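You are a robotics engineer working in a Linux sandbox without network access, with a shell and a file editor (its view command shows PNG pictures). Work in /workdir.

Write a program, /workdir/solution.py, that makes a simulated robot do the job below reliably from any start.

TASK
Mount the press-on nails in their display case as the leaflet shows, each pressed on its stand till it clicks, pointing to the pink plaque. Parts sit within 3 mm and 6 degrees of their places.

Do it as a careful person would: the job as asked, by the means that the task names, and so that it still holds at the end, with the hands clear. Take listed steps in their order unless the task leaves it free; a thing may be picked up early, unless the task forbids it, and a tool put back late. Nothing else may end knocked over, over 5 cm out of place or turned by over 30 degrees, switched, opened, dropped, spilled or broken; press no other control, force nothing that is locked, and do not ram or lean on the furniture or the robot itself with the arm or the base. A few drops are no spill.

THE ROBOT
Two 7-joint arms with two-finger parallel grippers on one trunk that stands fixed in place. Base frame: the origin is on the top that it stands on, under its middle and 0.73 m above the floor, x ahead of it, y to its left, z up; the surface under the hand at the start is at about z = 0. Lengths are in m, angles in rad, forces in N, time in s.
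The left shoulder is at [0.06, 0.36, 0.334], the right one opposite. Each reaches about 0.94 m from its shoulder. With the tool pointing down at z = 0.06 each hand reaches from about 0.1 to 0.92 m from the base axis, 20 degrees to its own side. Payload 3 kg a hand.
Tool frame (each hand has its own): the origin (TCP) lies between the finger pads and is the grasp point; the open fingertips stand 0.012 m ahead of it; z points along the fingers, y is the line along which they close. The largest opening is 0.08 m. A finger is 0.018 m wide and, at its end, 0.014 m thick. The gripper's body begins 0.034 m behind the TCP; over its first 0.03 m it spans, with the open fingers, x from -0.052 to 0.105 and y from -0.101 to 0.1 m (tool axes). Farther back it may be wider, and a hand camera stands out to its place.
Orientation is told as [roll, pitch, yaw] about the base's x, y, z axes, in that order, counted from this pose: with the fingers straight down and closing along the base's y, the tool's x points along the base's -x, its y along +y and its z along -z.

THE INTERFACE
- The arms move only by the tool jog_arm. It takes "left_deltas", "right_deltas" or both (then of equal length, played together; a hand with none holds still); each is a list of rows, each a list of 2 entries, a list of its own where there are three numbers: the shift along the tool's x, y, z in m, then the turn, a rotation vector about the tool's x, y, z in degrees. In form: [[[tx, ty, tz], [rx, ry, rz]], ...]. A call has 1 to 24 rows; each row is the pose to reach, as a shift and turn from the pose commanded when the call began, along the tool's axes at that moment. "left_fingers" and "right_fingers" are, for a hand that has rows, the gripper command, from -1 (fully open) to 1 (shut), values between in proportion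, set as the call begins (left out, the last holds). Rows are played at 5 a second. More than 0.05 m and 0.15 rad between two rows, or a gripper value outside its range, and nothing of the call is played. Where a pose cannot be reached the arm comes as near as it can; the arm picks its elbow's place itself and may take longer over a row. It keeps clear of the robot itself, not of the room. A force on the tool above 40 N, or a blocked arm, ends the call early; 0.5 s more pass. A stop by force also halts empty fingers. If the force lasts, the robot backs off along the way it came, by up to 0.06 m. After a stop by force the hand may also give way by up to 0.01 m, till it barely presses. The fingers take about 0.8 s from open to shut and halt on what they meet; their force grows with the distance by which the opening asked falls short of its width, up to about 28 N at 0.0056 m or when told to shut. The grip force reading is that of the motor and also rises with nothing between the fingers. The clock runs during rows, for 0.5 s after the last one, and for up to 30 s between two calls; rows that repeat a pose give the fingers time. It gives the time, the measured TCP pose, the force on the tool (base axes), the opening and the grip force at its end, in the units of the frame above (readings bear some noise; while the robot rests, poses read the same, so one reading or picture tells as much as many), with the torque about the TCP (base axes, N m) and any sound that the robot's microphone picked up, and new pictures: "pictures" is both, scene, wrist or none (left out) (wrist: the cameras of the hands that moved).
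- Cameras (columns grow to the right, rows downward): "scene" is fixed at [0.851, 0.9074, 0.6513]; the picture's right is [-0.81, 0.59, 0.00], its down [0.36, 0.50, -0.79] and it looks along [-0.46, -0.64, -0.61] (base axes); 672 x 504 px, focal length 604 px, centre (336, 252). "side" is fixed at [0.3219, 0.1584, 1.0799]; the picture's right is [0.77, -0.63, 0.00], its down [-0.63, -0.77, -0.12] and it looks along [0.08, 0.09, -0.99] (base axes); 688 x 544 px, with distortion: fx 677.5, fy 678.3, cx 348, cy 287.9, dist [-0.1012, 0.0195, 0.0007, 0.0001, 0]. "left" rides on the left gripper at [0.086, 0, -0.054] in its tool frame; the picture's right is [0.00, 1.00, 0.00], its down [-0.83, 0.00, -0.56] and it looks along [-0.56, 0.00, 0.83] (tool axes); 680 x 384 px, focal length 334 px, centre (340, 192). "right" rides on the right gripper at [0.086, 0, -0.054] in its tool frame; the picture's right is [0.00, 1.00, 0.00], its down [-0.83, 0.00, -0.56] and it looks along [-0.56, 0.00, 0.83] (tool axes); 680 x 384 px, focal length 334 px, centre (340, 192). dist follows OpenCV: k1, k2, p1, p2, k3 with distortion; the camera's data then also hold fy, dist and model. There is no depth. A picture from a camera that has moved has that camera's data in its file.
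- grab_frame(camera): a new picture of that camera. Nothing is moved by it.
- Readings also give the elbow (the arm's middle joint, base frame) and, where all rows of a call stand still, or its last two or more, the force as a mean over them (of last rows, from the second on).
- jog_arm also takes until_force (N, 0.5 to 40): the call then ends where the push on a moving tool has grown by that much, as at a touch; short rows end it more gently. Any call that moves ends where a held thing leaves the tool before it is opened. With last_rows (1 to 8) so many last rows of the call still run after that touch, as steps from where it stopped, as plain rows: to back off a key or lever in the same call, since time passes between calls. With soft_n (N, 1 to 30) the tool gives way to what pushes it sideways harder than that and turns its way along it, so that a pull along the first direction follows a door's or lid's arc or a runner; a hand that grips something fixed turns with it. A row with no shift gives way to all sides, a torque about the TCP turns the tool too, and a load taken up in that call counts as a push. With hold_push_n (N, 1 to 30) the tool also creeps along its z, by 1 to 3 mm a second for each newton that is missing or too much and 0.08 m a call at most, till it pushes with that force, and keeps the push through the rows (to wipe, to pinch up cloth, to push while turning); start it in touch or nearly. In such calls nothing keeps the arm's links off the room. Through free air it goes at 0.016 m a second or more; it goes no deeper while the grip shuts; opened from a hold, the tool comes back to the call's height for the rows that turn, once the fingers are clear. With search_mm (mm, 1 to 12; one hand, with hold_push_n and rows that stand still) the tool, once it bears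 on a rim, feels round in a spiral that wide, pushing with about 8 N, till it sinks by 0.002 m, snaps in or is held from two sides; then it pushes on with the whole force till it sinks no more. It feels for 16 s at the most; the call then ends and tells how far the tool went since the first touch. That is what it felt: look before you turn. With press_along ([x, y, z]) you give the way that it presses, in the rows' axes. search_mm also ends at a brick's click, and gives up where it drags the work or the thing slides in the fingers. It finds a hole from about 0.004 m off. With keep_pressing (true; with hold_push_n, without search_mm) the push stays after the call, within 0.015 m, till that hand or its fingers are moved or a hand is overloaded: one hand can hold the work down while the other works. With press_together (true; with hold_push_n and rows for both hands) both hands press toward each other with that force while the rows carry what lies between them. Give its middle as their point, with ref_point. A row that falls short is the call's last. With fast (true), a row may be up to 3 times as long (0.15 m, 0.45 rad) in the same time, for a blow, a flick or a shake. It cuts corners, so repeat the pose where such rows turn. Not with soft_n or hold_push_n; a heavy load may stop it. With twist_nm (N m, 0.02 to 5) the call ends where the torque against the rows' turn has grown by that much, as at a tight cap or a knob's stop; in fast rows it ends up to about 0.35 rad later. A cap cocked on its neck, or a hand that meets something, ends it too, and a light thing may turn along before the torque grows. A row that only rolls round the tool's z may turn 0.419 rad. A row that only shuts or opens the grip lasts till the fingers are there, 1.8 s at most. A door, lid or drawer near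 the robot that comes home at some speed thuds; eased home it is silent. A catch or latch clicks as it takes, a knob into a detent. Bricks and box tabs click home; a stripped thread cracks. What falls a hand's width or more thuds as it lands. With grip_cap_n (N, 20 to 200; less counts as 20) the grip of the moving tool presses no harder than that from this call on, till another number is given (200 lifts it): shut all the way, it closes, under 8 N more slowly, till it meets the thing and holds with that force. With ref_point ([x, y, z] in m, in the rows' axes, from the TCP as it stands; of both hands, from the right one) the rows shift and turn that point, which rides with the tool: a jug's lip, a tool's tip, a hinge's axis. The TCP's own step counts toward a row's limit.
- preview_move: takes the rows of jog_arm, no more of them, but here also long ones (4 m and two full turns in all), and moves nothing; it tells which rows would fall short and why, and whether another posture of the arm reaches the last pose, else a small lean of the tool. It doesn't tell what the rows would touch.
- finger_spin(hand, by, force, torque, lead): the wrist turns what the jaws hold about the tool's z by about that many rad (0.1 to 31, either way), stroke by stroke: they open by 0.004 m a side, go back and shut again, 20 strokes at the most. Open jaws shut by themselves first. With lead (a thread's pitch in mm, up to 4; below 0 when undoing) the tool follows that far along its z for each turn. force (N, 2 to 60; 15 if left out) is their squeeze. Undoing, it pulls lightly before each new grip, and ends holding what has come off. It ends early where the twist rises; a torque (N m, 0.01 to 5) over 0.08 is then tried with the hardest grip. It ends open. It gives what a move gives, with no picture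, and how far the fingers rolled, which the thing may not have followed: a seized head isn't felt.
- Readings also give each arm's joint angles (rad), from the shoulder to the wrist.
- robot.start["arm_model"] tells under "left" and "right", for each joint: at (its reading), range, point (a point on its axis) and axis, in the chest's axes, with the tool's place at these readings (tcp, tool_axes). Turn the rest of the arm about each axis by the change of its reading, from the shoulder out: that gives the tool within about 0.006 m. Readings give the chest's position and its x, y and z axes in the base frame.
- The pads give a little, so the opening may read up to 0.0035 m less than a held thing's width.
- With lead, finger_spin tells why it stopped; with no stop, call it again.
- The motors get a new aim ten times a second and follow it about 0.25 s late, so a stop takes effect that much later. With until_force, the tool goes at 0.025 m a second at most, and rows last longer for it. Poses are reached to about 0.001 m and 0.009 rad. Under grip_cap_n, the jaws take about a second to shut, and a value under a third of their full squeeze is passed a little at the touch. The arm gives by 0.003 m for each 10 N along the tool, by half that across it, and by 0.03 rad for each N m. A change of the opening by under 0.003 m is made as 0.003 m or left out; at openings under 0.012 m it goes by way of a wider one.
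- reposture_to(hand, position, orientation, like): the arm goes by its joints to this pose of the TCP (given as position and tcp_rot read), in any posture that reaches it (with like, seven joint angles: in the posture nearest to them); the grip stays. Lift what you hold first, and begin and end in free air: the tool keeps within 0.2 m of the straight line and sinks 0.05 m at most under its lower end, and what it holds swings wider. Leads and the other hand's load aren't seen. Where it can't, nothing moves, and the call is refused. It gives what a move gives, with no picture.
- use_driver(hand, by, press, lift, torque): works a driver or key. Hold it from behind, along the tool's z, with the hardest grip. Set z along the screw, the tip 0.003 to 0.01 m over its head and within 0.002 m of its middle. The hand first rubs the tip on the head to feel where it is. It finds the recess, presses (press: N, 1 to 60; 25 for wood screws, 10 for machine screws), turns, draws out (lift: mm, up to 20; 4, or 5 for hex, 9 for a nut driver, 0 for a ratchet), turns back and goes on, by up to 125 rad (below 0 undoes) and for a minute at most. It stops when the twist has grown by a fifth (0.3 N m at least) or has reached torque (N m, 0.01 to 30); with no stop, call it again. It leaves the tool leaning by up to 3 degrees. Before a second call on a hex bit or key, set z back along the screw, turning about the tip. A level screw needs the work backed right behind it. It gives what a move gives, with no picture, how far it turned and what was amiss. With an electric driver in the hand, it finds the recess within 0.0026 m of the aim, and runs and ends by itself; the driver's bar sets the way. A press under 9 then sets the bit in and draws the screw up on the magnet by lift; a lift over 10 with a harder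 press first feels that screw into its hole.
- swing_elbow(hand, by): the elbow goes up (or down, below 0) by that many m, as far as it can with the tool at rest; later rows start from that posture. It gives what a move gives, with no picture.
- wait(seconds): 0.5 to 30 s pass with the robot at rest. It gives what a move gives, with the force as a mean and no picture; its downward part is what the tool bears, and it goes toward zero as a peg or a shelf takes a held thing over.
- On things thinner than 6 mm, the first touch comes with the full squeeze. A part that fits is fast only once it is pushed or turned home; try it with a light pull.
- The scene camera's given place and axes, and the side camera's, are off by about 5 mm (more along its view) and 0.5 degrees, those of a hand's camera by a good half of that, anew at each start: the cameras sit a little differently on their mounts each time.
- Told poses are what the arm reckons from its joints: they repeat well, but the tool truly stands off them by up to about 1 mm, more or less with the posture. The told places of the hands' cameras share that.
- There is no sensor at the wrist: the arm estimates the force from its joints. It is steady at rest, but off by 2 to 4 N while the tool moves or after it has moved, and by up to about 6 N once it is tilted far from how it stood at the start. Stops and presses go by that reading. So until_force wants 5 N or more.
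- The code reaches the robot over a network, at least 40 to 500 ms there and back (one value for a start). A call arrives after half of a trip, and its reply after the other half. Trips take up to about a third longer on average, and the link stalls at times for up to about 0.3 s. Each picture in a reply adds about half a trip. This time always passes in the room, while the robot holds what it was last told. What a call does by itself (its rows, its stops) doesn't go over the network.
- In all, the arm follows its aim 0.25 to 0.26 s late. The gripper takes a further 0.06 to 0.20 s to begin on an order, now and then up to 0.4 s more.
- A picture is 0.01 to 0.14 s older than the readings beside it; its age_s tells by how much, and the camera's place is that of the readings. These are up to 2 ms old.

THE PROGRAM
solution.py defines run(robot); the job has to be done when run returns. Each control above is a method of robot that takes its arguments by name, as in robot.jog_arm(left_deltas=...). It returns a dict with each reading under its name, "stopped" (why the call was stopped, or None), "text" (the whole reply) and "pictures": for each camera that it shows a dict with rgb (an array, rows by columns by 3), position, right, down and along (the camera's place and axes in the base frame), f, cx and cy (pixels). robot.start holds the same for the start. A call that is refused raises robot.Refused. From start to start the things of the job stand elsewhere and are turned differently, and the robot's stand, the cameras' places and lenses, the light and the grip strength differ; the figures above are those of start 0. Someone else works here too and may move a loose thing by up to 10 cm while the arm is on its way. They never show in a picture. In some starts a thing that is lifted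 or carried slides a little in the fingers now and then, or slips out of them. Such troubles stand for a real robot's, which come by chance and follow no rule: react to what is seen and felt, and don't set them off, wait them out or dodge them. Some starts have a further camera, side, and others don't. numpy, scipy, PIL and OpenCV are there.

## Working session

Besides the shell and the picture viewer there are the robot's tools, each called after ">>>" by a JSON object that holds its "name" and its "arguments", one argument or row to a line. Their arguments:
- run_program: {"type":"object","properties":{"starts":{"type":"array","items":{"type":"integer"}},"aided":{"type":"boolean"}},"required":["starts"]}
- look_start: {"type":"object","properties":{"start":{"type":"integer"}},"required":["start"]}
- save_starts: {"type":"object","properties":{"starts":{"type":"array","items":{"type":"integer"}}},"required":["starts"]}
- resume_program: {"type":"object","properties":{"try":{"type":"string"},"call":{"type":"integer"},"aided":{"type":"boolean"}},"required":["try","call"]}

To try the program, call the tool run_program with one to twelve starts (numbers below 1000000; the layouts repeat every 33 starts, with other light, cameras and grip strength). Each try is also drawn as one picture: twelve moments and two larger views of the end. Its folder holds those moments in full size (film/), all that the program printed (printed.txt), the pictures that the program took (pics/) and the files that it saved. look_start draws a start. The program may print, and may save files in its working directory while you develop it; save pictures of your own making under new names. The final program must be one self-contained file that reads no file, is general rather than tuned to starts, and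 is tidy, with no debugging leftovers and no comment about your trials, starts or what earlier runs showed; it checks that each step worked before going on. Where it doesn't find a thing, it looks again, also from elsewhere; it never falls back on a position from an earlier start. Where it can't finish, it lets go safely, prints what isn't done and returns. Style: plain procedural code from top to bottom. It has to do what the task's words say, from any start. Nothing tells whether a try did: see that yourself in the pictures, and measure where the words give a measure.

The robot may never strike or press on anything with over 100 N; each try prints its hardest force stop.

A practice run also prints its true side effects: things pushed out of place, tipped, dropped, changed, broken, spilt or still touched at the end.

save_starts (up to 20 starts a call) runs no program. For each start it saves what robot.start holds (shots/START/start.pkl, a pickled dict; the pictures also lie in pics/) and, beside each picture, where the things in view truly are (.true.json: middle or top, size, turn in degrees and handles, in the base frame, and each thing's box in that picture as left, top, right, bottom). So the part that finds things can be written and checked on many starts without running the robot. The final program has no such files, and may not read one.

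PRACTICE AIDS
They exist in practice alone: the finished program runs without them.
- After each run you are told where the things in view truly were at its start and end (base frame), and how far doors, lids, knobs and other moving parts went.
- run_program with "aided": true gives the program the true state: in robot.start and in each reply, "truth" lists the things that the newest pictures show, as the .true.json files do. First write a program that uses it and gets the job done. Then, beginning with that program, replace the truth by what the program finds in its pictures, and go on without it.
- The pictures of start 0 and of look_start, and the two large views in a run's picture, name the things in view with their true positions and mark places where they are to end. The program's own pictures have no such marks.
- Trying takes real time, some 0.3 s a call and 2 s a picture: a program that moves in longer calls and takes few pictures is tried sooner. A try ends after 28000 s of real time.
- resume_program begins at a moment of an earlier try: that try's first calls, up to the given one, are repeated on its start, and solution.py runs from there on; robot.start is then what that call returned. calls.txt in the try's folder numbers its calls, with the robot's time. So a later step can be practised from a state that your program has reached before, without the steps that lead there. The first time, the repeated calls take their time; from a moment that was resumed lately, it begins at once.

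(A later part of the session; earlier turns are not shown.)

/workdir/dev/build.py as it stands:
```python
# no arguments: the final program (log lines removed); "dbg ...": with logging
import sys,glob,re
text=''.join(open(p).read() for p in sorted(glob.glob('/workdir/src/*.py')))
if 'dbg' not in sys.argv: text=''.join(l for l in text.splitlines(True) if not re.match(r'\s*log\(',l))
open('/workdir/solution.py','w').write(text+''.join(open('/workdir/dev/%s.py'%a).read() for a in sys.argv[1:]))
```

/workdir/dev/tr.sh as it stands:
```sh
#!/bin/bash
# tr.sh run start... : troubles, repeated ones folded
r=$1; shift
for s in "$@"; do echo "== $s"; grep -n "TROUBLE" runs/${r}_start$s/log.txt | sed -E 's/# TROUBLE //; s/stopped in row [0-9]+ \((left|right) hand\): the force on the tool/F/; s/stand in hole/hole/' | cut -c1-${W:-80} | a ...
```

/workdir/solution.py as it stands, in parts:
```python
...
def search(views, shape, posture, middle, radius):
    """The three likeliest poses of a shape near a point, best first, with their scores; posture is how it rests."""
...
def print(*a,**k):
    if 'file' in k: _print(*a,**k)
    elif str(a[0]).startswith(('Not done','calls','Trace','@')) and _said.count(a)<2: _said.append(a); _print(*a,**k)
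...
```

>>> {"name": "run_program", "arguments": {
  "starts": [796,797,798,799,802,803],
  "aided": true
}}

```text
start 796: the program ran to its end; ended at 1003 s after 578 calls; force stops 0; side effects: none; picture: runs/075_start796/film.png
truly, at the start (base frame, m): nail display base middle [0.256, 0.371, 0.011], turned -159.0 degrees; nail stand middle [0.59, 0.503, 0.023], turned 64.0 degrees; nail stand middle [0.448, 0.463, 0.023], turned 168.0 degrees; nail stand middle [0.397, 0.274, 0.023], turned -176.0 degrees; nail stand middle [0.374, 0.538, 0.023], turned 99.0 degrees; nail stand middle [0.466, 0.353, 0.023], turned -157.0 degrees; clear cover middle [0.538, 0.247, 0.034], turned 25.0 degrees; red nail tip middle [0.141, 0.185, 0.03], turned -103.0 degrees; blue nail tip middle [0.04, 0.145, 0.03], turned -103.0 degrees; white nail tip middle [0.061, 0.222, 0.03], turned 77.0 degrees; purple nail tip middle [0.135, 0.141, 0.03], turned 77.0 degrees; green nail tip middle [0.049, 0.184, 0.031], turned -103.0 degrees; leaflet middle [0.696, 0.098, 0.133], turned -139.0 degrees
truly, at the end (base frame, m): nail display base middle [0.282, 0.344, 0.011], turned -138.0 degrees; nail stand middle [0.226, 0.293, 0.037], turned 139.0 degrees; nail stand middle [0.339, 0.396, 0.037], turned -136.0 degrees; nail stand middle [0.311, 0.37, 0.037], turned -88.0 degrees; nail stand middle [0.254, 0.318, 0.037], turned -69.0 degrees; nail stand middle [0.282, 0.345, 0.037], turned -55.0 degrees; clear cover middle [0.538, 0.247, 0.034], turned 25.0 degrees; red nail tip middle [0.337, 0.397, 0.058], turned -138.0 degrees; blue nail tip middle [0.309, 0.372, 0.058], turned -138.0 degrees; white nail tip middle [0.115, 0.229, 0.03], turned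 64.0 degrees; purple nail tip middle [0.169, 0.134, 0.03], turned 64.0 degrees; green nail tip middle [0.094, 0.195, 0.031], turned -116.0 degrees; nail drying block middle [0.141, 0.172, 0.016], turned -116.0 degrees
calls 578 pics 143 real 1088 cpu 156

start 797: the program ran to its end; ended at 1235 s after 598 calls; force stops 0; side effects: none; picture: runs/075_start797/film.png
truly, at the start (base frame, m): nail display base middle [0.29, 0.327, 0.011], turned 79.0 degrees; nail stand middle [0.479, 0.4, 0.023], turned -66.0 degrees; nail stand middle [0.556, 0.316, 0.023], turned -55.0 degrees; nail stand middle [0.51, 0.464, 0.023], turned -155.0 degrees; nail stand middle [0.63, 0.248, 0.023], turned 124.0 degrees; nail stand middle [0.626, 0.382, 0.023], turned -57.0 degrees; clear cover middle [0.47, 0.208, 0.034], turned 179.0 degrees; red nail tip middle [0.195, 0.055, 0.03], turned -155.0 degrees; blue nail tip middle [0.101, 0.11, 0.03], turned -155.0 degrees; white nail tip middle [0.175, 0.141, 0.03], turned 25.0 degrees; purple nail tip middle [0.157, 0.033, 0.03], turned 25.0 degrees; green nail tip middle [0.137, 0.127, 0.031], turned -155.0 degrees; leaflet middle [0.655, -0.022, 0.133], turned -125.0 degrees
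truly, at the end (base frame, m): nail display base middle [0.32, 0.301, 0.011], turned 56.0 degrees; nail stand middle [0.278, 0.238, 0.037], turned -139.0 degrees; nail stand middle [0.299, 0.268, 0.037], turned 63.0 degrees; nail stand middle [0.32, 0.301, 0.037], turned -158.0 degrees; nail stand middle [0.362, 0.364, 0.037], turned 165.0 degrees; nail stand middle [0.34, 0.332, 0.037], turned -15.0 degrees; clear cover middle [0.47, 0.208, 0.034], turned 179.0 degrees; red nail tip middle [0.279, 0.237, 0.058], turned 56.0 degrees; blue nail tip middle [0.3, 0.268, 0.058], turned 56.0 degrees; white nail tip middle [0.175, 0.141, 0.03], turned 25.0 degrees; purple nail tip middle [0.157, 0.033, 0.03], turned 25.0 degrees; green nail tip middle [0.137, 0.127, 0.031], turned -155.0 degrees; nail drying block middle [0.159, 0.08, 0.016], turned -155.0 degrees
calls 598 pics 155 real 1270 cpu 164

start 798: the program ran to its end; ended at 1260 s after 633 calls; force stops 0; side effects: nail post on the floor; nail blue on the floor; picture: runs/075_start798/film.png
truly, at the start (base frame, m): nail display base middle [0.305, 0.26, 0.011], turned 169.0 degrees; nail stand middle [0.61, 0.282, 0.023], turned 106.0 degrees; nail stand middle [0.541, 0.522, 0.023], turned 57.0 degrees; nail stand middle [0.511, 0.25, 0.023], turned -122.0 degrees; nail stand middle [0.55, 0.413, 0.023], turned 163.0 degrees; nail stand middle [0.468, 0.329, 0.023], turned -163.0 degrees; clear cover middle [0.442, 0.072, 0.034], turned 72.0 degrees; red nail tip middle [0.197, 0.075, 0.03], turned -152.0 degrees; blue nail tip middle [0.101, 0.126, 0.03], turned -152.0 degrees; white nail tip middle [0.173, 0.16, 0.03], turned 28.0 degrees; purple nail tip middle [0.16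, 0.051, 0.03], turned 28.0 degrees; green nail tip middle [0.136, 0.144, 0.031], turned -152.0 degrees; leaflet middle [0.676, -0.018, 0.133], turned -130.0 degrees
truly, at the end (base frame, m): nail display base middle [0.347, 0.26, 0.011], turned -178.0 degrees; nail stand middle [0.308, 0.259, 0.037], turned 100.0 degrees; nail stand middle [0.271, 0.257, 0.037], turned 0.0 degrees; nail stand middle [2.143, 3.667, -0.721], turned -117.0 degrees; nail stand middle [0.347, 0.26, 0.037], turned 151.0 degrees; nail stand middle [0.423, 0.263, 0.037], turned 49.0 degrees; clear cover middle [0.569, 0.073, 0.034], turned 36.0 degrees; red nail tip middle [0.423, 0.265, 0.058], turned -177.0 degrees; blue nail tip middle [2.161, 3.657, -0.723], turned -62.0 degrees; white nail tip middle [0.173, 0.16, 0.03], turned 28.0 degrees; purple nail tip middle [0.16, 0.051, 0.03], turned 28.0 degrees; green nail tip middle [0.136, 0.144, 0.031], turned -152.0 degrees; nail polish bottle middle [0.265, -0.47, 0.037], turned -149.0 degrees; nail drying block middle [0.16, 0.098, 0.016], turned -152.0 degrees; nail polish bottle middle [0.209, -0.576, 0.037], turned -128.0 degrees
Not done: stand in hole 2, blue nail
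calls 633 pics 192 real 1273 cpu 195

start 799: the program ran to its end; ended at 1186 s after 617 calls; force stops 0; side effects: none; picture: runs/075_start799/film.png
truly, at the start (base frame, m): nail display base middle [0.325, 0.171, 0.011], turned -135.0 degrees; nail stand middle [0.449, 0.081, 0.023], turned 114.0 degrees; nail stand middle [0.273, 0.378, 0.023], turned 35.0 degrees; nail stand middle [0.311, 0.024, 0.023], turned 9.0 degrees; nail stand middle [0.248, 0.221, 0.023], turned 1.0 degrees; nail stand middle [0.238, 0.325, 0.023], turned -152.0 degrees; clear cover middle [0.486, 0.208, 0.034], turned -137.0 degrees; red nail tip middle [0.223, -0.046, 0.03], turned -124.0 degrees; blue nail tip middle [0.114, -0.047, 0.03], turned -124.0 degrees; white nail tip middle [0.162, 0.017, 0.03], turned 56.0 degrees; purple nail tip middle [0.201, -0.085, 0.03], turned 56.0 degrees; green nail tip middle [0.136, -0.014, 0.031], turned -124.0 degrees; leaflet middle [0.627, -0.02, 0.133], turned -134.0 degrees; nail drying block middle [0.179, -0.043, 0.016], turned -124.0 degrees
truly, at the end (base frame, m): nail display base middle [0.326, 0.171, 0.011], turned -135.0 degrees; nail stand middle [0.325, 0.171, 0.037], turned 39.0 degrees; nail stand middle [0.272, 0.117, 0.037], turned -40.0 degrees; nail stand middle [0.353, 0.198, 0.037], turned -166.0 degrees; nail stand middle [0.38, 0.225, 0.037], turned -45.0 degrees; nail stand middle [0.299, 0.144, 0.037], turned 133.0 degrees; clear cover middle [0.581, 0.283, 0.034], turned -136.0 degrees; red nail tip middle [0.378, 0.226, 0.058], turned -135.0 degrees; blue nail tip middle [0.352, 0.199, 0.058], turned -135.0 degrees; white nail tip middle [0.139, -0.034, 0.03], turned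 80.0 degrees; purple nail tip middle [0.217, -0.111, 0.03], turned 80.0 degrees; green nail tip middle [0.128, -0.072, 0.031], turned -100.0 degrees; leaflet middle [0.627, -0.02, 0.133], turned -134.0 degrees; nail drying block middle [0.179, -0.082, 0.016], turned -100.0 degrees
calls 617 pics 171 real 1154 cpu 114

start 802: the program ran to its end; ended at 587 s after 338 calls; force stops 0; side effects: none; picture: runs/075_start802/film.png
truly, at the start (base frame, m): nail display base middle [0.335, 0.227, 0.011], turned -142.0 degrees; nail stand middle [0.38, 0.43, 0.023], turned -101.0 degrees; nail stand middle [0.422, 0.347, 0.023], turned 30.0 degrees; nail stand middle [0.538, 0.453, 0.023], turned 38.0 degrees; nail stand middle [0.589, 0.326, 0.023], turned -153.0 degrees; nail stand middle [0.484, 0.084, 0.023], turned -94.0 degrees; clear cover middle [0.63, 0.277, 0.034], turned -132.0 degrees; red nail tip middle [0.301, -0.035, 0.03], turned -120.0 degrees; blue nail tip middle [0.192, -0.043, 0.03], turned -120.0 degrees; white nail tip middle [0.236, 0.024, 0.03], turned 60.0 degrees; purple nail tip middle [0.282, -0.075, 0.03], turned 60.0 degrees; green nail tip middle [0.212, -0.009, 0.031], turned -120.0 degrees; leaflet middle [0.591, -0.036, 0.133], turned -144.0 degrees; nail drying block middle [0.257, -0.035, 0.016], turned -120.0 degrees
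truly, at the end (base frame, m): nail display base middle [0.335, 0.228, 0.011], turned -142.0 degrees; nail stand middle [0.335, 0.227, 0.037], turned -109.0 degrees; nail stand middle [0.395, 0.274, 0.037], turned 98.0 degrees; nail stand middle [0.275, 0.181, 0.037], turned -90.0 degrees; nail stand middle [0.304, 0.205, 0.037], turned 6.0 degrees; nail stand middle [0.365, 0.251, 0.037], turned 155.0 degrees; clear cover middle [0.63, 0.277, 0.034], turned -132.0 degrees; red nail tip middle [0.393, 0.275, 0.058], turned -142.0 degrees; blue nail tip middle [0.364, 0.252, 0.058], turned -142.0 degrees; white nail tip middle [0.236, 0.024, 0.03], turned 60.0 degrees; purple nail tip middle [0.282, -0.075, 0.03], turned 60.0 degrees; green nail tip middle [0.212, -0.009, 0.031], turned -120.0 degrees; nail drying block middle [0.257, -0.035, 0.016], turned -120.0 degrees; leaflet middle [0.591, -0.036, 0.133], turned -144.0 degrees
calls 338 pics 87 real 602 cpu 58

start 803: the program ran to its end; ended at 1929 s after 1052 calls; force stops 0; side effects: none; picture: runs/075_start803/film.png
truly, at the start (base frame, m): nail display base middle [0.232, -0.148, 0.011], turned -77.0 degrees; nail stand middle [0.293, -0.415, 0.023], turned -27.0 degrees; nail stand middle [0.331, 0.018, 0.023], turned 30.0 degrees; nail stand middle [0.439, -0.096, 0.023], turned 106.0 degrees; nail stand middle [0.379, -0.309, 0.023], turned 164.0 degrees; nail stand middle [0.388, -0.24, 0.023], turned 121.0 degrees; clear cover middle [0.552, -0.237, 0.034], turned -43.0 degrees; red nail tip middle [0.46, -0.396, 0.03], turned -61.0 degrees; blue nail tip middle [0.412, -0.494, 0.03], turned -61.0 degrees; white nail tip middle [0.376, -0.423, 0.03], turned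 119.0 degrees; purple nail tip middle [0.485, -0.432, 0.03], turned 119.0 degrees; green nail tip middle [0.393, -0.459, 0.031], turned -61.0 degrees; leaflet middle [0.652, -0.049, 0.133], turned -40.0 degrees; nail drying block middle [0.438, -0.434, 0.016], turned -61.0 degrees
truly, at the end (base frame, m): nail display base middle [0.26, -0.122, 0.011], turned -65.0 degrees; nail stand middle [0.292, -0.191, 0.037], turned 26.0 degrees; nail stand middle [0.228, -0.053, 0.037], turned -88.0 degrees; nail stand middle [0.244, -0.088, 0.037], turned 133.0 degrees; nail stand middle [0.276, -0.157, 0.037], turned -36.0 degrees; nail stand middle [0.26, -0.122, 0.037], turned -110.0 degrees; clear cover middle [0.637, -0.339, 0.034], turned 77.0 degrees; red nail tip middle [0.227, -0.054, 0.058], turned -65.0 degrees; blue nail tip middle [0.243, -0.088, 0.058], turned -65.0 degrees; white nail tip middle [0.376, -0.423, 0.03], turned 119.0 degrees; purple nail tip middle [0.485, -0.432, 0.03], turned 119.0 degrees; green nail tip middle [0.393, -0.459, 0.031], turned -61.0 degrees; leaflet middle [0.652, -0.049, 0.133], turned -40.0 degrees; nail drying block middle [0.438, -0.434, 0.016], turned -61.0 degrees
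calls 1052 pics 294 real 1893 cpu 292
```

```bash
cd /workdir; W=70 M=900 dev/tr.sh 075 796 797 798 799 802 803; grep -n "DROP blue" runs/075_start798/log.txt | head -2; awk '/DROP blue/{f=1} f' runs/075_start798/log.txt | grep -E "^#" | grep -vE "guesses|fits|confirm base|placed" | cut -c1-170 | head -32
```

```text
== 796
517:red nail the red was pulled out (test) | 666:red nail the red isn't where it was | 864:blue nail the blue was pulled out (test) | 963:blue nail the blue isn't where it was 
== 797
120:hole 1 the stand 1 slipped out of the fingers | 511:red nail the red was pulled out (test) | 640:red nail the red isn't where it was | 806:blue nail the blue was pulled out (test) | 991:blue nail the blue isn't where it was 
== 798
430:red nail the red was pulled out (test) | 554:red nail the red isn't where it was | 641:blue nail the blue sits badly in the fingers | 725:blue nail the blue isn't in its place | 822:blue nail the blue was pulled out (test) | 887:hole 2 can't find the stand 0, blue x3 | 1019:hole 2 there is no clear way for the left arm | 1086:hole 2 can't find the stand 0, blue 
== 799
384:red nail the red was pulled out (test) | 451:hole 1 can't find the red | 660:red nail the red isn't where it was | 721:blue nail the red isn't in its place | 896:blue nail the blue was pulled out (test) | 1024:blue nail the blue isn't where it was 
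== 802
433:blue nail the blue was pulled out (test) | 561:blue nail the blue isn't where it was 
== 803
127:hole 1 the stand 1 slipped out of the fingers x2 | 357:hole 3 the stand 2 slipped out of the fingers | 524:hole 5 the stand 4 slipped out of the fingers | 739:red nail the red was pulled out (test) | 762:hole 1 can't find the red x2 | 919:hole 1 the stand 1 slipped out of the fingers | 1087:red nail the red isn't where it was | 1251:blue nail the blue was pulled out (test) | 1321:hole 2 can't find the blue | 1439:hole 2 the stand 0 isn't where it was x3 | 1673:blue nail the blue is out of reach | 1688:blue nail there is no clear way for the right arm 
820:# DROP blue
# DROP blue
# TROUBLE blue nail the blue was pulled out (test)
# TROUBLE stand in hole 2 can't find the stand 0, blue
# TROUBLE stand in hole 2 can't find the stand 0, blue
# found blue | err -2267.1 -3630.1 726.0 yaw 168 tilt 180 true tilt 95
# TROUBLE stand in hole 2 can't find the stand 0, blue
# TROUBLE stand in hole 2 there is no clear way for the left arm
# TROUBLE stand in hole 2 can't find the stand 0, blue
```

```bash
cd /workdir; python3 dev/build.py; awk 'length>120' solution.py | head -3; grep -nE "\(test\)|truth|[^.]log\(|open\(" solution.py | head -5; python3 -c "import solution"; diff old/solution_074.py solution.py | grep '^>' | cut -c1-130; cp solution.py old/solution_076.py; cp -r src old/src_076
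```

```text
978:# A tint lies along a stretch of log(red / green), log(blue / green), and within a range of log brightness,
>         closed_pads = finger_balls(high[1] - low[1] - 0.005)[1::3]
>             if ball_gap([at(z=0.015) @ tool], closed_pads, planes) > 0:  # else they could catch under a mounted nail
>                 found.append((cost + extra, inverse(pose) @ tool, high[1] - low[1] + 0.007))
>     poses = [pose for place in places if fell and "base" in things
>              for pose in turned(things["base"] @ place, 3 if name in state["clicked"] else 1)]
>     return max(shares) > max(level_share + 0.04, 0.24) and tilt > (0.2 if max(shares) > 0.38 else 0.28)
>     changed = abs(view["width"] - held["width"]) > 0.00025
> def let_go(hand, name):
>     """Open the fingers and rise; where a stand may have come out with its nail on, they have to pass that too."""
>     state["held"], with_nail = None, name in STANDS and state["clicked"] - set(state["placed"])
>     set_fingers(hand, 0.037 if with_nail else min(width_of(hand) + 0.008, 0.08))
>     let_go(held["hand"], held["name"])
>     let_go(hand, name)
>     let_go(hand, name)
```

>>> {"name": "run_program", "arguments": {
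  "starts": [829,830,831,832,833,834,835,836,837,838,839,840]
}}

```text
start 829: the program ran to its end; ended at 1049 s after 585 calls; force stops 1, the hardest at 40 N; side effects: none; picture: runs/076_start829/film.png
truly, at the start (base frame, m): nail display base middle [0.256, 0.371, 0.011], turned -159.0 degrees; nail stand middle [0.59, 0.503, 0.023], turned 64.0 degrees; nail stand middle [0.448, 0.463, 0.023], turned 168.0 degrees; nail stand middle [0.397, 0.274, 0.023], turned -176.0 degrees; nail stand middle [0.374, 0.538, 0.023], turned 99.0 degrees; nail stand middle [0.466, 0.353, 0.023], turned -157.0 degrees; clear cover middle [0.538, 0.247, 0.034], turned 25.0 degrees; red nail tip middle [0.141, 0.185, 0.03], turned -103.0 degrees; blue nail tip middle [0.04, 0.145, 0.03], turned -103.0 degrees; white nail tip middle [0.061, 0.222, 0.03], turned 77.0 degrees; purple nail tip middle [0.135, 0.141, 0.03], turned 77.0 degrees; green nail tip middle [0.049, 0.184, 0.031], turned -103.0 degrees; leaflet middle [0.696, 0.098, 0.133], turned -139.0 degrees
truly, at the end (base frame, m): nail display base middle [0.286, 0.346, 0.011], turned -147.0 degrees; nail stand middle [0.222, 0.304, 0.037], turned -4.0 degrees; nail stand middle [0.286, 0.346, 0.037], turned 171.0 degrees; nail stand middle [0.35, 0.387, 0.037], turned -24.0 degrees; nail stand middle [0.254, 0.325, 0.037], turned -79.0 degrees; nail stand middle [0.318, 0.367, 0.037], turned 159.0 degrees; clear cover middle [0.286, 0.346, 0.048], turned 33.0 degrees; red nail tip middle [0.349, 0.389, 0.058], turned -147.0 degrees; blue nail tip middle [0.317, 0.368, 0.058], turned -146.0 degrees; white nail tip middle [0.285, 0.347, 0.058], turned -147.0 degrees; purple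 nail tip middle [0.253, 0.327, 0.058], turned -146.0 degrees; green nail tip middle [0.221, 0.306, 0.058], turned -147.0 degrees; nail drying block middle [0.128, 0.143, 0.016], turned -127.0 degrees
green nail: the green isn't in its place
cover: the white isn't in its place
cover: the right hand fell short: out of reach

start 830: the program ran to its end; ended at 792 s after 403 calls; force stops 1, the hardest at 40 N; side effects: none; picture: runs/076_start830/film.png
truly, at the start (base frame, m): nail display base middle [0.29, 0.327, 0.011], turned 79.0 degrees; nail stand middle [0.479, 0.4, 0.023], turned -66.0 degrees; nail stand middle [0.556, 0.316, 0.023], turned -55.0 degrees; nail stand middle [0.51, 0.464, 0.023], turned -155.0 degrees; nail stand middle [0.63, 0.248, 0.023], turned 124.0 degrees; nail stand middle [0.626, 0.382, 0.023], turned -57.0 degrees; clear cover middle [0.47, 0.208, 0.034], turned 179.0 degrees; red nail tip middle [0.195, 0.055, 0.03], turned -155.0 degrees; blue nail tip middle [0.101, 0.11, 0.03], turned -155.0 degrees; white nail tip middle [0.175, 0.141, 0.03], turned 25.0 degrees; purple nail tip middle [0.157, 0.033, 0.03], turned 25.0 degrees; green nail tip middle [0.137, 0.127, 0.031], turned -155.0 degrees; leaflet middle [0.655, -0.022, 0.133], turned -125.0 degrees
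truly, at the end (base frame, m): nail display base middle [0.317, 0.298, 0.011], turned 55.0 degrees; nail stand middle [0.273, 0.236, 0.037], turned -15.0 degrees; nail stand middle [0.295, 0.267, 0.037], turned 60.0 degrees; nail stand middle [0.317, 0.298, 0.037], turned -160.0 degrees; nail stand middle [0.362, 0.36, 0.037], turned 105.0 degrees; nail stand middle [0.339, 0.329, 0.037], turned -18.0 degrees; clear cover middle [0.317, 0.298, 0.048], turned -125.0 degrees; red nail tip middle [0.275, 0.235, 0.058], turned 54.0 degrees; blue nail tip middle [0.297, 0.266, 0.058], turned 54.0 degrees; white nail tip middle [0.319, 0.297, 0.058], turned 55.0 degrees; purple nail tip middle [0.341, 0.328, 0.058], turned 54.0 degrees; green nail tip middle [0.363, 0.359, 0.058], turned 54.0 degrees; nail drying block middle [0.187, 0.107, 0.016], turned -142.0 degrees

start 831: the program ran to its end; ended at 984 s after 557 calls; force stops 0; side effects: none; picture: runs/076_start831/film.png
truly, at the start (base frame, m): nail display base middle [0.305, 0.26, 0.011], turned 169.0 degrees; nail stand middle [0.61, 0.282, 0.023], turned 106.0 degrees; nail stand middle [0.541, 0.522, 0.023], turned 57.0 degrees; nail stand middle [0.511, 0.25, 0.023], turned -122.0 degrees; nail stand middle [0.55, 0.413, 0.023], turned 163.0 degrees; nail stand middle [0.468, 0.329, 0.023], turned -163.0 degrees; clear cover middle [0.442, 0.072, 0.034], turned 72.0 degrees; red nail tip middle [0.197, 0.075, 0.03], turned -152.0 degrees; blue nail tip middle [0.101, 0.126, 0.03], turned -152.0 degrees; white nail tip middle [0.173, 0.16, 0.03], turned 28.0 degrees; purple nail tip middle [0.16, 0.051, 0.03], turned 28.0 degrees; green nail tip middle [0.136, 0.144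, 0.031], turned -152.0 degrees; leaflet middle [0.676, -0.018, 0.133], turned -130.0 degrees
truly, at the end (base frame, m): nail display base middle [0.334, 0.23, 0.011], turned -178.0 degrees; nail stand middle [0.333, 0.23, 0.037], turned 74.0 degrees; nail stand middle [0.258, 0.228, 0.037], turned -3.0 degrees; nail stand middle [0.41, 0.233, 0.037], turned 150.0 degrees; nail stand middle [0.296, 0.23, 0.037], turned -30.0 degrees; nail stand middle [0.372, 0.231, 0.037], turned -175.0 degrees; clear cover middle [0.334, 0.231, 0.048], turned 2.0 degrees; red nail tip middle [0.41, 0.235, 0.058], turned -178.0 degrees; blue nail tip middle [0.372, 0.233, 0.058], turned -178.0 degrees; white nail tip middle [0.333, 0.232, 0.058], turned -178.0 degrees; purple nail tip middle [0.296, 0.231, 0.058], turned -178.0 degrees; green nail tip middle [0.258, 0.229, 0.058], turned -178.0 degrees; nail drying block middle [0.198, 0.098, 0.016], turned -128.0 degrees
blue nail: the blue slipped out of the fingers
blue nail: the blue isn't where it was
white nail: the white slipped out of the fingers
white nail: the white isn't in its place

start 832: the program ran to its end; ended at 1033 s after 562 calls; force stops 0; side effects: none; picture: runs/076_start832/film.png
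truly, at the start (base frame, m): nail display base middle [0.325, 0.171, 0.011], turned -135.0 degrees; nail stand middle [0.449, 0.081, 0.023], turned 114.0 degrees; nail stand middle [0.273, 0.378, 0.023], turned 35.0 degrees; nail stand middle [0.311, 0.024, 0.023], turned 9.0 degrees; nail stand middle [0.248, 0.221, 0.023], turned 1.0 degrees; nail stand middle [0.238, 0.325, 0.023], turned -152.0 degrees; clear cover middle [0.486, 0.208, 0.034], turned -137.0 degrees; red nail tip middle [0.223, -0.046, 0.03], turned -124.0 degrees; blue nail tip middle [0.114, -0.047, 0.03], turned -124.0 degrees; white nail tip middle [0.162, 0.017, 0.03], turned 56.0 degrees; purple nail tip middle [0.201, -0.085, 0.03], turned 56.0 degrees; green nail tip middle [0.136, -0.014, 0.031], turned -124.0 degrees; leaflet middle [0.627, -0.02, 0.133], turned -134.0 degrees; nail drying block middle [0.179, -0.043, 0.016], turned -124.0 degrees
truly, at the end (base frame, m): nail display base middle [0.325, 0.171, 0.011], turned -135.0 degrees; nail stand middle [0.326, 0.171, 0.037], turned 37.0 degrees; nail stand middle [0.272, 0.117, 0.037], turned -40.0 degrees; nail stand middle [0.353, 0.198, 0.037], turned 8.0 degrees; nail stand middle [0.379, 0.225, 0.037], turned -44.0 degrees; nail stand middle [0.299, 0.143, 0.037], turned 133.0 degrees; clear cover middle [0.325, 0.171, 0.048], turned -135.0 degrees; red nail tip middle [0.378, 0.226, 0.058], turned -135.0 degrees; blue nail tip middle [0.351, 0.199, 0.058], turned -133.0 degrees; white nail tip middle [0.325, 0.172, 0.058], turned -136.0 degrees; purple nail tip middle [0.297, 0.145, 0.058], turned -135.0 degrees; green nail tip middle [0.271, 0.119, 0.058], turned -137.0 degrees; nail drying block middle [0.179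, -0.043, 0.016], turned -124.0 degrees; leaflet middle [0.627, -0.02, 0.133], turned -134.0 degrees
blue nail: the blue sits badly in the fingers
purple nail: the purple sits badly in the fingers
purple nail: the purple isn't in its place
cover: the cover doesn't go in

start 833: the program ran to its end; ended at 1079 s after 560 calls; force stops 0; side effects: none; picture: runs/076_start833/film.png
truly, at the start (base frame, m): nail display base middle [0.36, -0.245, 0.011], turned 134.0 degrees; nail stand middle [0.182, -0.271, 0.023], turned -33.0 degrees; nail stand middle [0.114, -0.247, 0.023], turned 135.0 degrees; nail stand middle [0.34, -0.408, 0.023], turned -157.0 degrees; nail stand middle [0.274, -0.302, 0.023], turned 112.0 degrees; nail stand middle [0.438, -0.08, 0.023], turned -60.0 degrees; clear cover middle [0.427, -0.158, 0.034], turned -44.0 degrees; red nail tip middle [0.565, -0.339, 0.03], turned -36.0 degrees; blue nail tip middle [0.563, -0.449, 0.03], turned -36.0 degrees; white nail tip middle [0.5, -0.399, 0.03], turned 144.0 degrees; purple nail tip middle [0.603, -0.362, 0.03], turned 144.0 degrees; green nail tip middle [0.531, -0.425, 0.031], turned -36.0 degrees; leaflet middle [0.588, 0.096, 0.133], turned -42.0 degrees; nail drying block middle [0.561, -0.383, 0.016], turned -36.0 degrees
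truly, at the end (base frame, m): nail display base middle [0.36, -0.245, 0.011], turned 134.0 degrees; nail stand middle [0.334, -0.218, 0.037], turned 30.0 degrees; nail stand middle [0.307, -0.191, 0.037], turned -149.0 degrees; nail stand middle [0.36, -0.246, 0.037], turned -127.0 degrees; nail stand middle [0.413, -0.299, 0.037], turned -69.0 degrees; nail stand middle [0.387, -0.272, 0.037], turned 165.0 degrees; clear cover middle [0.36, -0.245, 0.048], turned 134.0 degrees; red nail tip middle [0.414, -0.298, 0.058], turned 135.0 degrees; blue nail tip middle [0.388, -0.271, 0.058], turned 135.0 degrees; white nail tip middle [0.361, -0.245, 0.058], turned 135.0 degrees; purple nail tip middle [0.335, -0.217, 0.058], turned 135.0 degrees; green nail tip middle [0.308, -0.19, 0.058], turned 136.0 degrees; nail drying block middle [0.561, -0.383, 0.016], turned -36.0 degrees; leaflet middle [0.588, 0.096, 0.133], turned -42.0 degrees
stand in hole 2: the stand 0 slipped out of the fingers
stand in hole 5: the stand 1 slipped out of the fingers
stand in hole 5: the stand 1 slipped out of the fingers

start 834: the program ran to its end; ended at 730 s after 394 calls; force stops 0; side effects: none; picture: runs/076_start834/film.png
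truly, at the start (base frame, m): nail display base middle [0.325, -0.249, 0.011], turned -44.0 degrees; nail stand middle [0.233, -0.089, 0.023], turned 157.0 degrees; nail stand middle [0.079, -0.046, 0.023], turned -63.0 degrees; nail stand middle [0.293, -0.423, 0.023], turned -162.0 degrees; nail stand middle [0.384, -0.191, 0.023], turned 81.0 degrees; nail stand middle [0.352, -0.106, 0.023], turned 143.0 degrees; clear cover middle [0.153, -0.266, 0.034], turned -56.0 degrees; red nail tip middle [0.504, -0.326, 0.03], turned -43.0 degrees; blue nail tip middle [0.487, -0.434, 0.03], turned -43.0 degrees; white nail tip middle [0.431, -0.377, 0.03], turned 137.0 degrees; purple nail tip middle [0.538, -0.353, 0.03], turned 137.0 degrees; green nail tip middle [0.458, -0.407, 0.031], turned -43.0 degrees; leaflet middle [0.65, -0.076, 0.133], turned -44.0 degrees; nail drying block middle [0.494, -0.369, 0.016], turned -43.0 degrees; nail polish bottle middle [1.036, -0.301, 0.037], turned -59.0 degrees
truly, at the end (base frame, m): nail display base middle [0.324, -0.248, 0.011], turned -44.0 degrees; nail stand middle [0.324, -0.248, 0.037], turned -158.0 degrees; nail stand middle [0.378, -0.301, 0.037], turned -17.0 degrees; nail stand middle [0.352, -0.274, 0.037], turned 168.0 degrees; nail stand middle [0.27, -0.195, 0.037], turned -14.0 degrees; nail stand middle [0.297, -0.221, 0.037], turned -96.0 degrees; clear cover middle [0.324, -0.248, 0.048], turned -44.0 degrees; red nail tip middle [0.269, -0.196, 0.058], turned -44.0 degrees; blue nail tip middle [0.296, -0.222, 0.058], turned -45.0 degrees; white nail tip middle [0.323, -0.249, 0.058], turned -44.0 degrees; purple nail tip middle [0.35, -0.276, 0.058], turned -44.0 degrees; green nail tip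 middle [0.377, -0.303, 0.058], turned -43.0 degrees; nail drying block middle [0.494, -0.369, 0.016], turned -43.0 degrees; leaflet middle [0.65, -0.076, 0.133], turned -44.0 degrees

start 835: the program ran to its end; ended at 785 s after 397 calls; force stops 0; side effects: none; picture: runs/076_start835/film.png
truly, at the start (base frame, m): nail display base middle [0.335, 0.227, 0.011], turned -142.0 degrees; nail stand middle [0.38, 0.43, 0.023], turned -101.0 degrees; nail stand middle [0.422, 0.347, 0.023], turned 30.0 degrees; nail stand middle [0.538, 0.453, 0.023], turned 38.0 degrees; nail stand middle [0.589, 0.326, 0.023], turned -153.0 degrees; nail stand middle [0.484, 0.084, 0.023], turned -94.0 degrees; clear cover middle [0.63, 0.277, 0.034], turned -132.0 degrees; red nail tip middle [0.301, -0.035, 0.03], turned -120.0 degrees; blue nail tip middle [0.192, -0.043, 0.03], turned -120.0 degrees; white nail tip middle [0.236, 0.024, 0.03], turned 60.0 degrees; purple nail tip middle [0.282, -0.075, 0.03], turned 60.0 degrees; green nail tip middle [0.212, -0.009, 0.031], turned -120.0 degrees; leaflet middle [0.591, -0.036, 0.133], turned -144.0 degrees; nail drying block middle [0.257, -0.035, 0.016], turned -120.0 degrees
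truly, at the end (base frame, m): nail display base middle [0.335, 0.228, 0.011], turned -142.0 degrees; nail stand middle [0.335, 0.228, 0.037], turned -111.0 degrees; nail stand middle [0.395, 0.274, 0.037], turned -85.0 degrees; nail stand middle [0.275, 0.181, 0.037], turned -82.0 degrees; nail stand middle [0.305, 0.205, 0.037], turned 5.0 degrees; nail stand middle [0.365, 0.251, 0.037], turned 153.0 degrees; clear cover middle [0.335, 0.228, 0.048], turned 38.0 degrees; red nail tip middle [0.394, 0.276, 0.058], turned -142.0 degrees; blue nail tip middle [0.364, 0.252, 0.058], turned -142.0 degrees; white nail tip middle [0.334, 0.229, 0.058], turned -142.0 degrees; purple nail tip middle [0.304, 0.207, 0.058], turned -144.0 degrees; green nail tip middle [0.274, 0.182, 0.058], turned -141.0 degrees; nail drying block middle [0.257, -0.035, 0.016], turned -120.0 degrees; leaflet middle [0.591, -0.036, 0.133], turned -144.0 degrees
white nail: the white isn't in its place

start 836: the program ran to its end; ended at 719 s after 393 calls; force stops 1, the hardest at 40 N; side effects: none; picture: runs/076_start836/film.png
truly, at the start (base frame, m): nail display base middle [0.232, -0.148, 0.011], turned -77.0 degrees; nail stand middle [0.293, -0.415, 0.023], turned -27.0 degrees; nail stand middle [0.331, 0.018, 0.023], turned 30.0 degrees; nail stand middle [0.439, -0.096, 0.023], turned 106.0 degrees; nail stand middle [0.379, -0.309, 0.023], turned 164.0 degrees; nail stand middle [0.388, -0.24, 0.023], turned 121.0 degrees; clear cover middle [0.552, -0.237, 0.034], turned -43.0 degrees; red nail tip middle [0.46, -0.396, 0.03], turned -61.0 degrees; blue nail tip middle [0.412, -0.494, 0.03], turned -61.0 degrees; white nail tip middle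 [0.376, -0.423, 0.03], turned 119.0 degrees; purple nail tip middle [0.485, -0.432, 0.03], turned 119.0 degrees; green nail tip middle [0.393, -0.459, 0.031], turned -61.0 degrees; nail drying block middle [0.438, -0.434, 0.016], turned -61.0 degrees; leaflet middle [0.652, -0.049, 0.133], turned -40.0 degrees
truly, at the end (base frame, m): nail display base middle [0.26, -0.12, 0.011], turned -65.0 degrees; nail stand middle [0.292, -0.19, 0.037], turned -138.0 degrees; nail stand middle [0.229, -0.051, 0.037], turned -156.0 degrees; nail stand middle [0.244, -0.087, 0.037], turned 104.0 degrees; nail stand middle [0.276, -0.155, 0.037], turned -81.0 degrees; nail stand middle [0.26, -0.12, 0.037], turned 12.0 degrees; clear cover middle [0.26, -0.121, 0.048], turned -65.0 degrees; red nail tip middle [0.227, -0.052, 0.058], turned -66.0 degrees; blue nail tip middle [0.243, -0.087, 0.058], turned -61.0 degrees; white nail tip middle [0.259, -0.121, 0.058], turned -62.0 degrees; purple nail tip middle [0.274, -0.156, 0.058], turned -65.0 degrees; green nail tip middle [0.29, -0.191, 0.058], turned -66.0 degrees; nail drying block middle [0.438, -0.434, 0.016], turned -61.0 degrees; leaflet middle [0.652, -0.049, 0.133], turned -40.0 degrees

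start 837: the program ran to its end; ended at 754 s after 413 calls; force stops 0; side effects: none; picture: runs/076_start837/film.png
truly, at the start (base frame, m): nail display base middle [0.398, 0.62, 0.011], turned 175.0 degrees; nail stand middle [0.219, 0.361, 0.023], turned 152.0 degrees; nail stand middle [0.226, 0.427, 0.023], turned 16.0 degrees; nail stand middle [0.508, 0.242, 0.023], turned 175.0 degrees; nail stand middle [0.344, 0.448, 0.023], turned -110.0 degrees; nail stand middle [0.454, 0.081, 0.023], turned 54.0 degrees; clear cover middle [0.348, 0.243, 0.034], turned -107.0 degrees; red nail tip middle [0.304, 0.031, 0.03], turned -136.0 degrees; blue nail tip middle [0.197, 0.052, 0.03], turned -136.0 degrees; white nail tip middle [0.257, 0.105, 0.03], turned 44.0 degrees; purple nail tip middle [0.275, -0.002, 0.03], turned 44.0 degrees; green nail tip middle [0.225, 0.08, 0.031], turned -136.0 degrees; leaflet middle [0.576, -0.017, 0.133], turned -127.0 degrees; nail drying block middle [0.262, 0.043, 0.016], turned -136.0 degrees
truly, at the end (base frame, m): nail display base middle [0.398, 0.62, 0.011], turned 175.0 degrees; nail stand middle [0.322, 0.627, 0.037], turned -126.0 degrees; nail stand middle [0.36, 0.624, 0.037], turned 131.0 degrees; nail stand middle [0.474, 0.613, 0.037], turned -70.0 degrees; nail stand middle [0.398, 0.62, 0.037], turned 5.0 degrees; nail stand middle [0.436, 0.617, 0.037], turned -56.0 degrees; clear cover middle [0.398, 0.62, 0.048], turned -5.0 degrees; red nail tip middle [0.474, 0.615, 0.058], turned 174.0 degrees; blue nail tip middle [0.436, 0.619, 0.058], turned 176.0 degrees; white nail tip middle [0.398, 0.622, 0.058], turned 174.0 degrees; purple nail tip middle [0.36, 0.625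, 0.058], turned 175.0 degrees; green nail tip middle [0.322, 0.629, 0.058], turned 176.0 degrees; nail polish bottle middle [0.265, -0.4, 0.037], turned -149.0 degrees; nail polish bottle middle [0.209, -0.506, 0.037], turned -128.0 degrees
white nail: the white sits badly in the fingers

start 838: the program ran to its end; ended at 697 s after 392 calls; force stops 0; side effects: none; picture: runs/076_start838/film.png
truly, at the start (base frame, m): nail display base middle [0.346, 0.247, 0.011], turned -136.0 degrees; nail stand middle [0.494, 0.365, 0.023], turned -130.0 degrees; nail stand middle [0.238, 0.283, 0.023], turned 176.0 degrees; nail stand middle [0.545, 0.406, 0.023], turned 39.0 degrees; nail stand middle [0.301, 0.329, 0.023], turned 111.0 degrees; nail stand middle [0.352, 0.362, 0.023], turned -56.0 degrees; clear cover middle [0.502, 0.195, 0.034], turned 64.0 degrees; red nail tip middle [0.144, 0.127, 0.03], turned -156.0 degrees; blue nail tip middle [0.052, 0.185, 0.03], turned -156.0 degrees; white nail tip middle [0.126, 0.214, 0.03], turned 24.0 degrees; purple nail tip middle [0.106, 0.107, 0.03], turned 24.0 degrees; green nail tip middle [0.088, 0.201, 0.031], turned -156.0 degrees; leaflet middle [0.607, 0.016, 0.133], turned -137.0 degrees
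truly, at the end (base frame, m): nail display base middle [0.346, 0.247, 0.011], turned -136.0 degrees; nail stand middle [0.292, 0.195, 0.037], turned 78.0 degrees; nail stand middle [0.347, 0.247, 0.037], turned 115.0 degrees; nail stand middle [0.319, 0.221, 0.037], turned -82.0 degrees; nail stand middle [0.374, 0.274, 0.037], turned 141.0 degrees; nail stand middle [0.401, 0.3, 0.037], turned -117.0 degrees; clear cover middle [0.347, 0.247, 0.048], turned -136.0 degrees; red nail tip middle [0.4, 0.301, 0.058], turned -136.0 degrees; blue nail tip middle [0.372, 0.275, 0.058], turned -135.0 degrees; white nail tip middle [0.345, 0.249, 0.058], turned -136.0 degrees; purple nail tip middle [0.317, 0.222, 0.058], turned -134.0 degrees; green nail tip middle [0.291, 0.196, 0.058], turned -134.0 degrees; nail drying block middle [0.138, 0.183, 0.016], turned -132.0 degrees; leaflet middle [0.607, 0.016, 0.133], turned -137.0 degrees

start 839: the simulator could not run this start; take another

start 840: the simulator could not run this start; take another
```

```bash
cd /workdir; ls runs/076_start839 runs/076_start840 2>&1 | head; grep -l "Not done" runs/076_*/printed.txt; python3 - <<'E'
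import cv2,numpy as np
ims=[]
for s in range(829,839):
    import glob
    f=sorted(glob.glob('runs/076_start%d/film/*.png'%s))[-1]; im=cv2.resize(cv2.imread(f),(400,300),interpolation=cv2.INTER_AREA)
    cv2.putText(im,str(s),(4,16),0,0.6,(0,255,255),2); ims.append(im)
ims+=[0*ims[0]]*2
cv2.imwrite('/tmp/v.png',np.vstack([np.hstack(ims[i:i+4]) for i in (0,4,8)]))
E
python3 - <<'E'
import ast,re,builtins
s=open('/workdir/solution.py').read(); t=ast.parse(s)
names=[n.id for n in ast.walk(t) if isinstance(n,ast.Name) and isinstance(n.ctx,ast.Load)]
top=[n.name for n in t.body if isinstance(n,(ast.FunctionDef,ast.ClassDef))]+[x.id for n in t.body if isinstance(n,ast.Assign) for y in n.targets for x in ast.walk(y) if isinstance(x,ast.Name)]
print('unused',[n for n in top if n not in names])
defined=set(top)|set(dir(builtins))|{n.id for n in ast.walk(t) if isinstance(n,ast.Name) and isinstance(n.ctx,ast.Store)}|{n.arg for n in ast.walk(t) if isinstance(n,ast.arg)}|{n.name for n in ast.walk(t) if isinstance(n,(ast.FunctionDef,ast.ExceptHandler))}|{a.asname or a.name for n in ast.walk(t) if isinstance(n,(ast.Import,ast.ImportFrom)) for a in n.names}
print('undefined',set(names)-defined)
print([l.strip()[:100] for l in s.split('\n') if re.search(r'print\(|trial|practi|debug|TODO|pickle|truth',l)])
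E
```

```text
runs/076_start839:
pics
printed.txt
solution.py

runs/076_start840:
pics
printed.txt
solution.py
unused []
undefined set()
['print(trouble)', 'print(f"{step}: {trouble}")', 'print("Not done: " + ", ".join(step for step, _, _ in steps_left()))']
```

View /tmp/v.png

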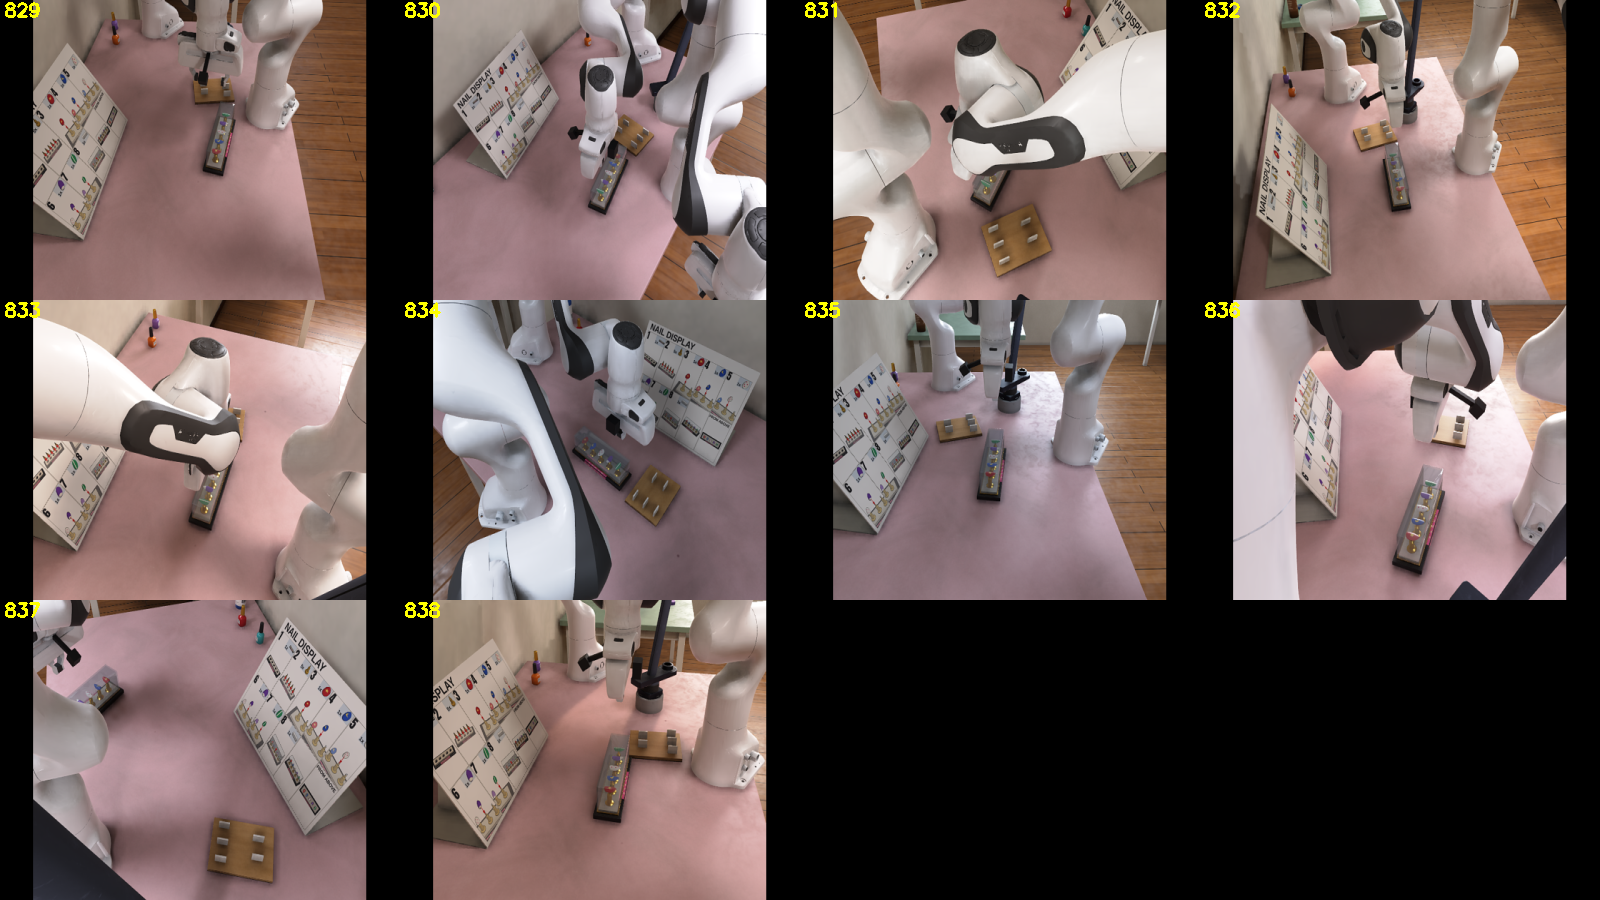

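```bash
cd /workdir; cmp solution.py old/solution_076.py && echo unchanged; for s in 839 840; do echo "== $s: $(ls runs/076_start$s/pics | wc -l) files"; ls runs/076_start$s/pics | tail -2; head -c 600 runs/076_start$s/printed.txt; done; df -h /workdir | tail -1
```

```text
unchanged
== 839: 554 files
836_left.json
836_left.png
stand in hole 4: the stand 3 slipped out of the fingers
red nail: the red slipped out of the fingers
red nail: the red isn't where it was
red nail: the fingers didn't get the red
red nail: the fingers didn't get the red
red nail: the fingers didn't get the red
red nail: the fingers didn't get the red
red nail: the fingers didn't get the red
red nail: the red isn't where it was
red nail: the red isn't where it was
red nail: the red isn't where it was
red nail: the red isn't where it was
red nail: the red isn't where it was
red nail: the red isn't where it was
red nail: the red isn't where it wa== 840: 294 files
673_right.json
673_right.png
stand in hole 5: the stand 2 slipped out of the fingers
red nail: the red sits badly in the fingers
red nail: the red slipped out of the fingers
red nail: the red slipped out of the fingers
white nail: the white sits badly in the fingers
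/dev/vda        252G   23G   59G  29% /
```

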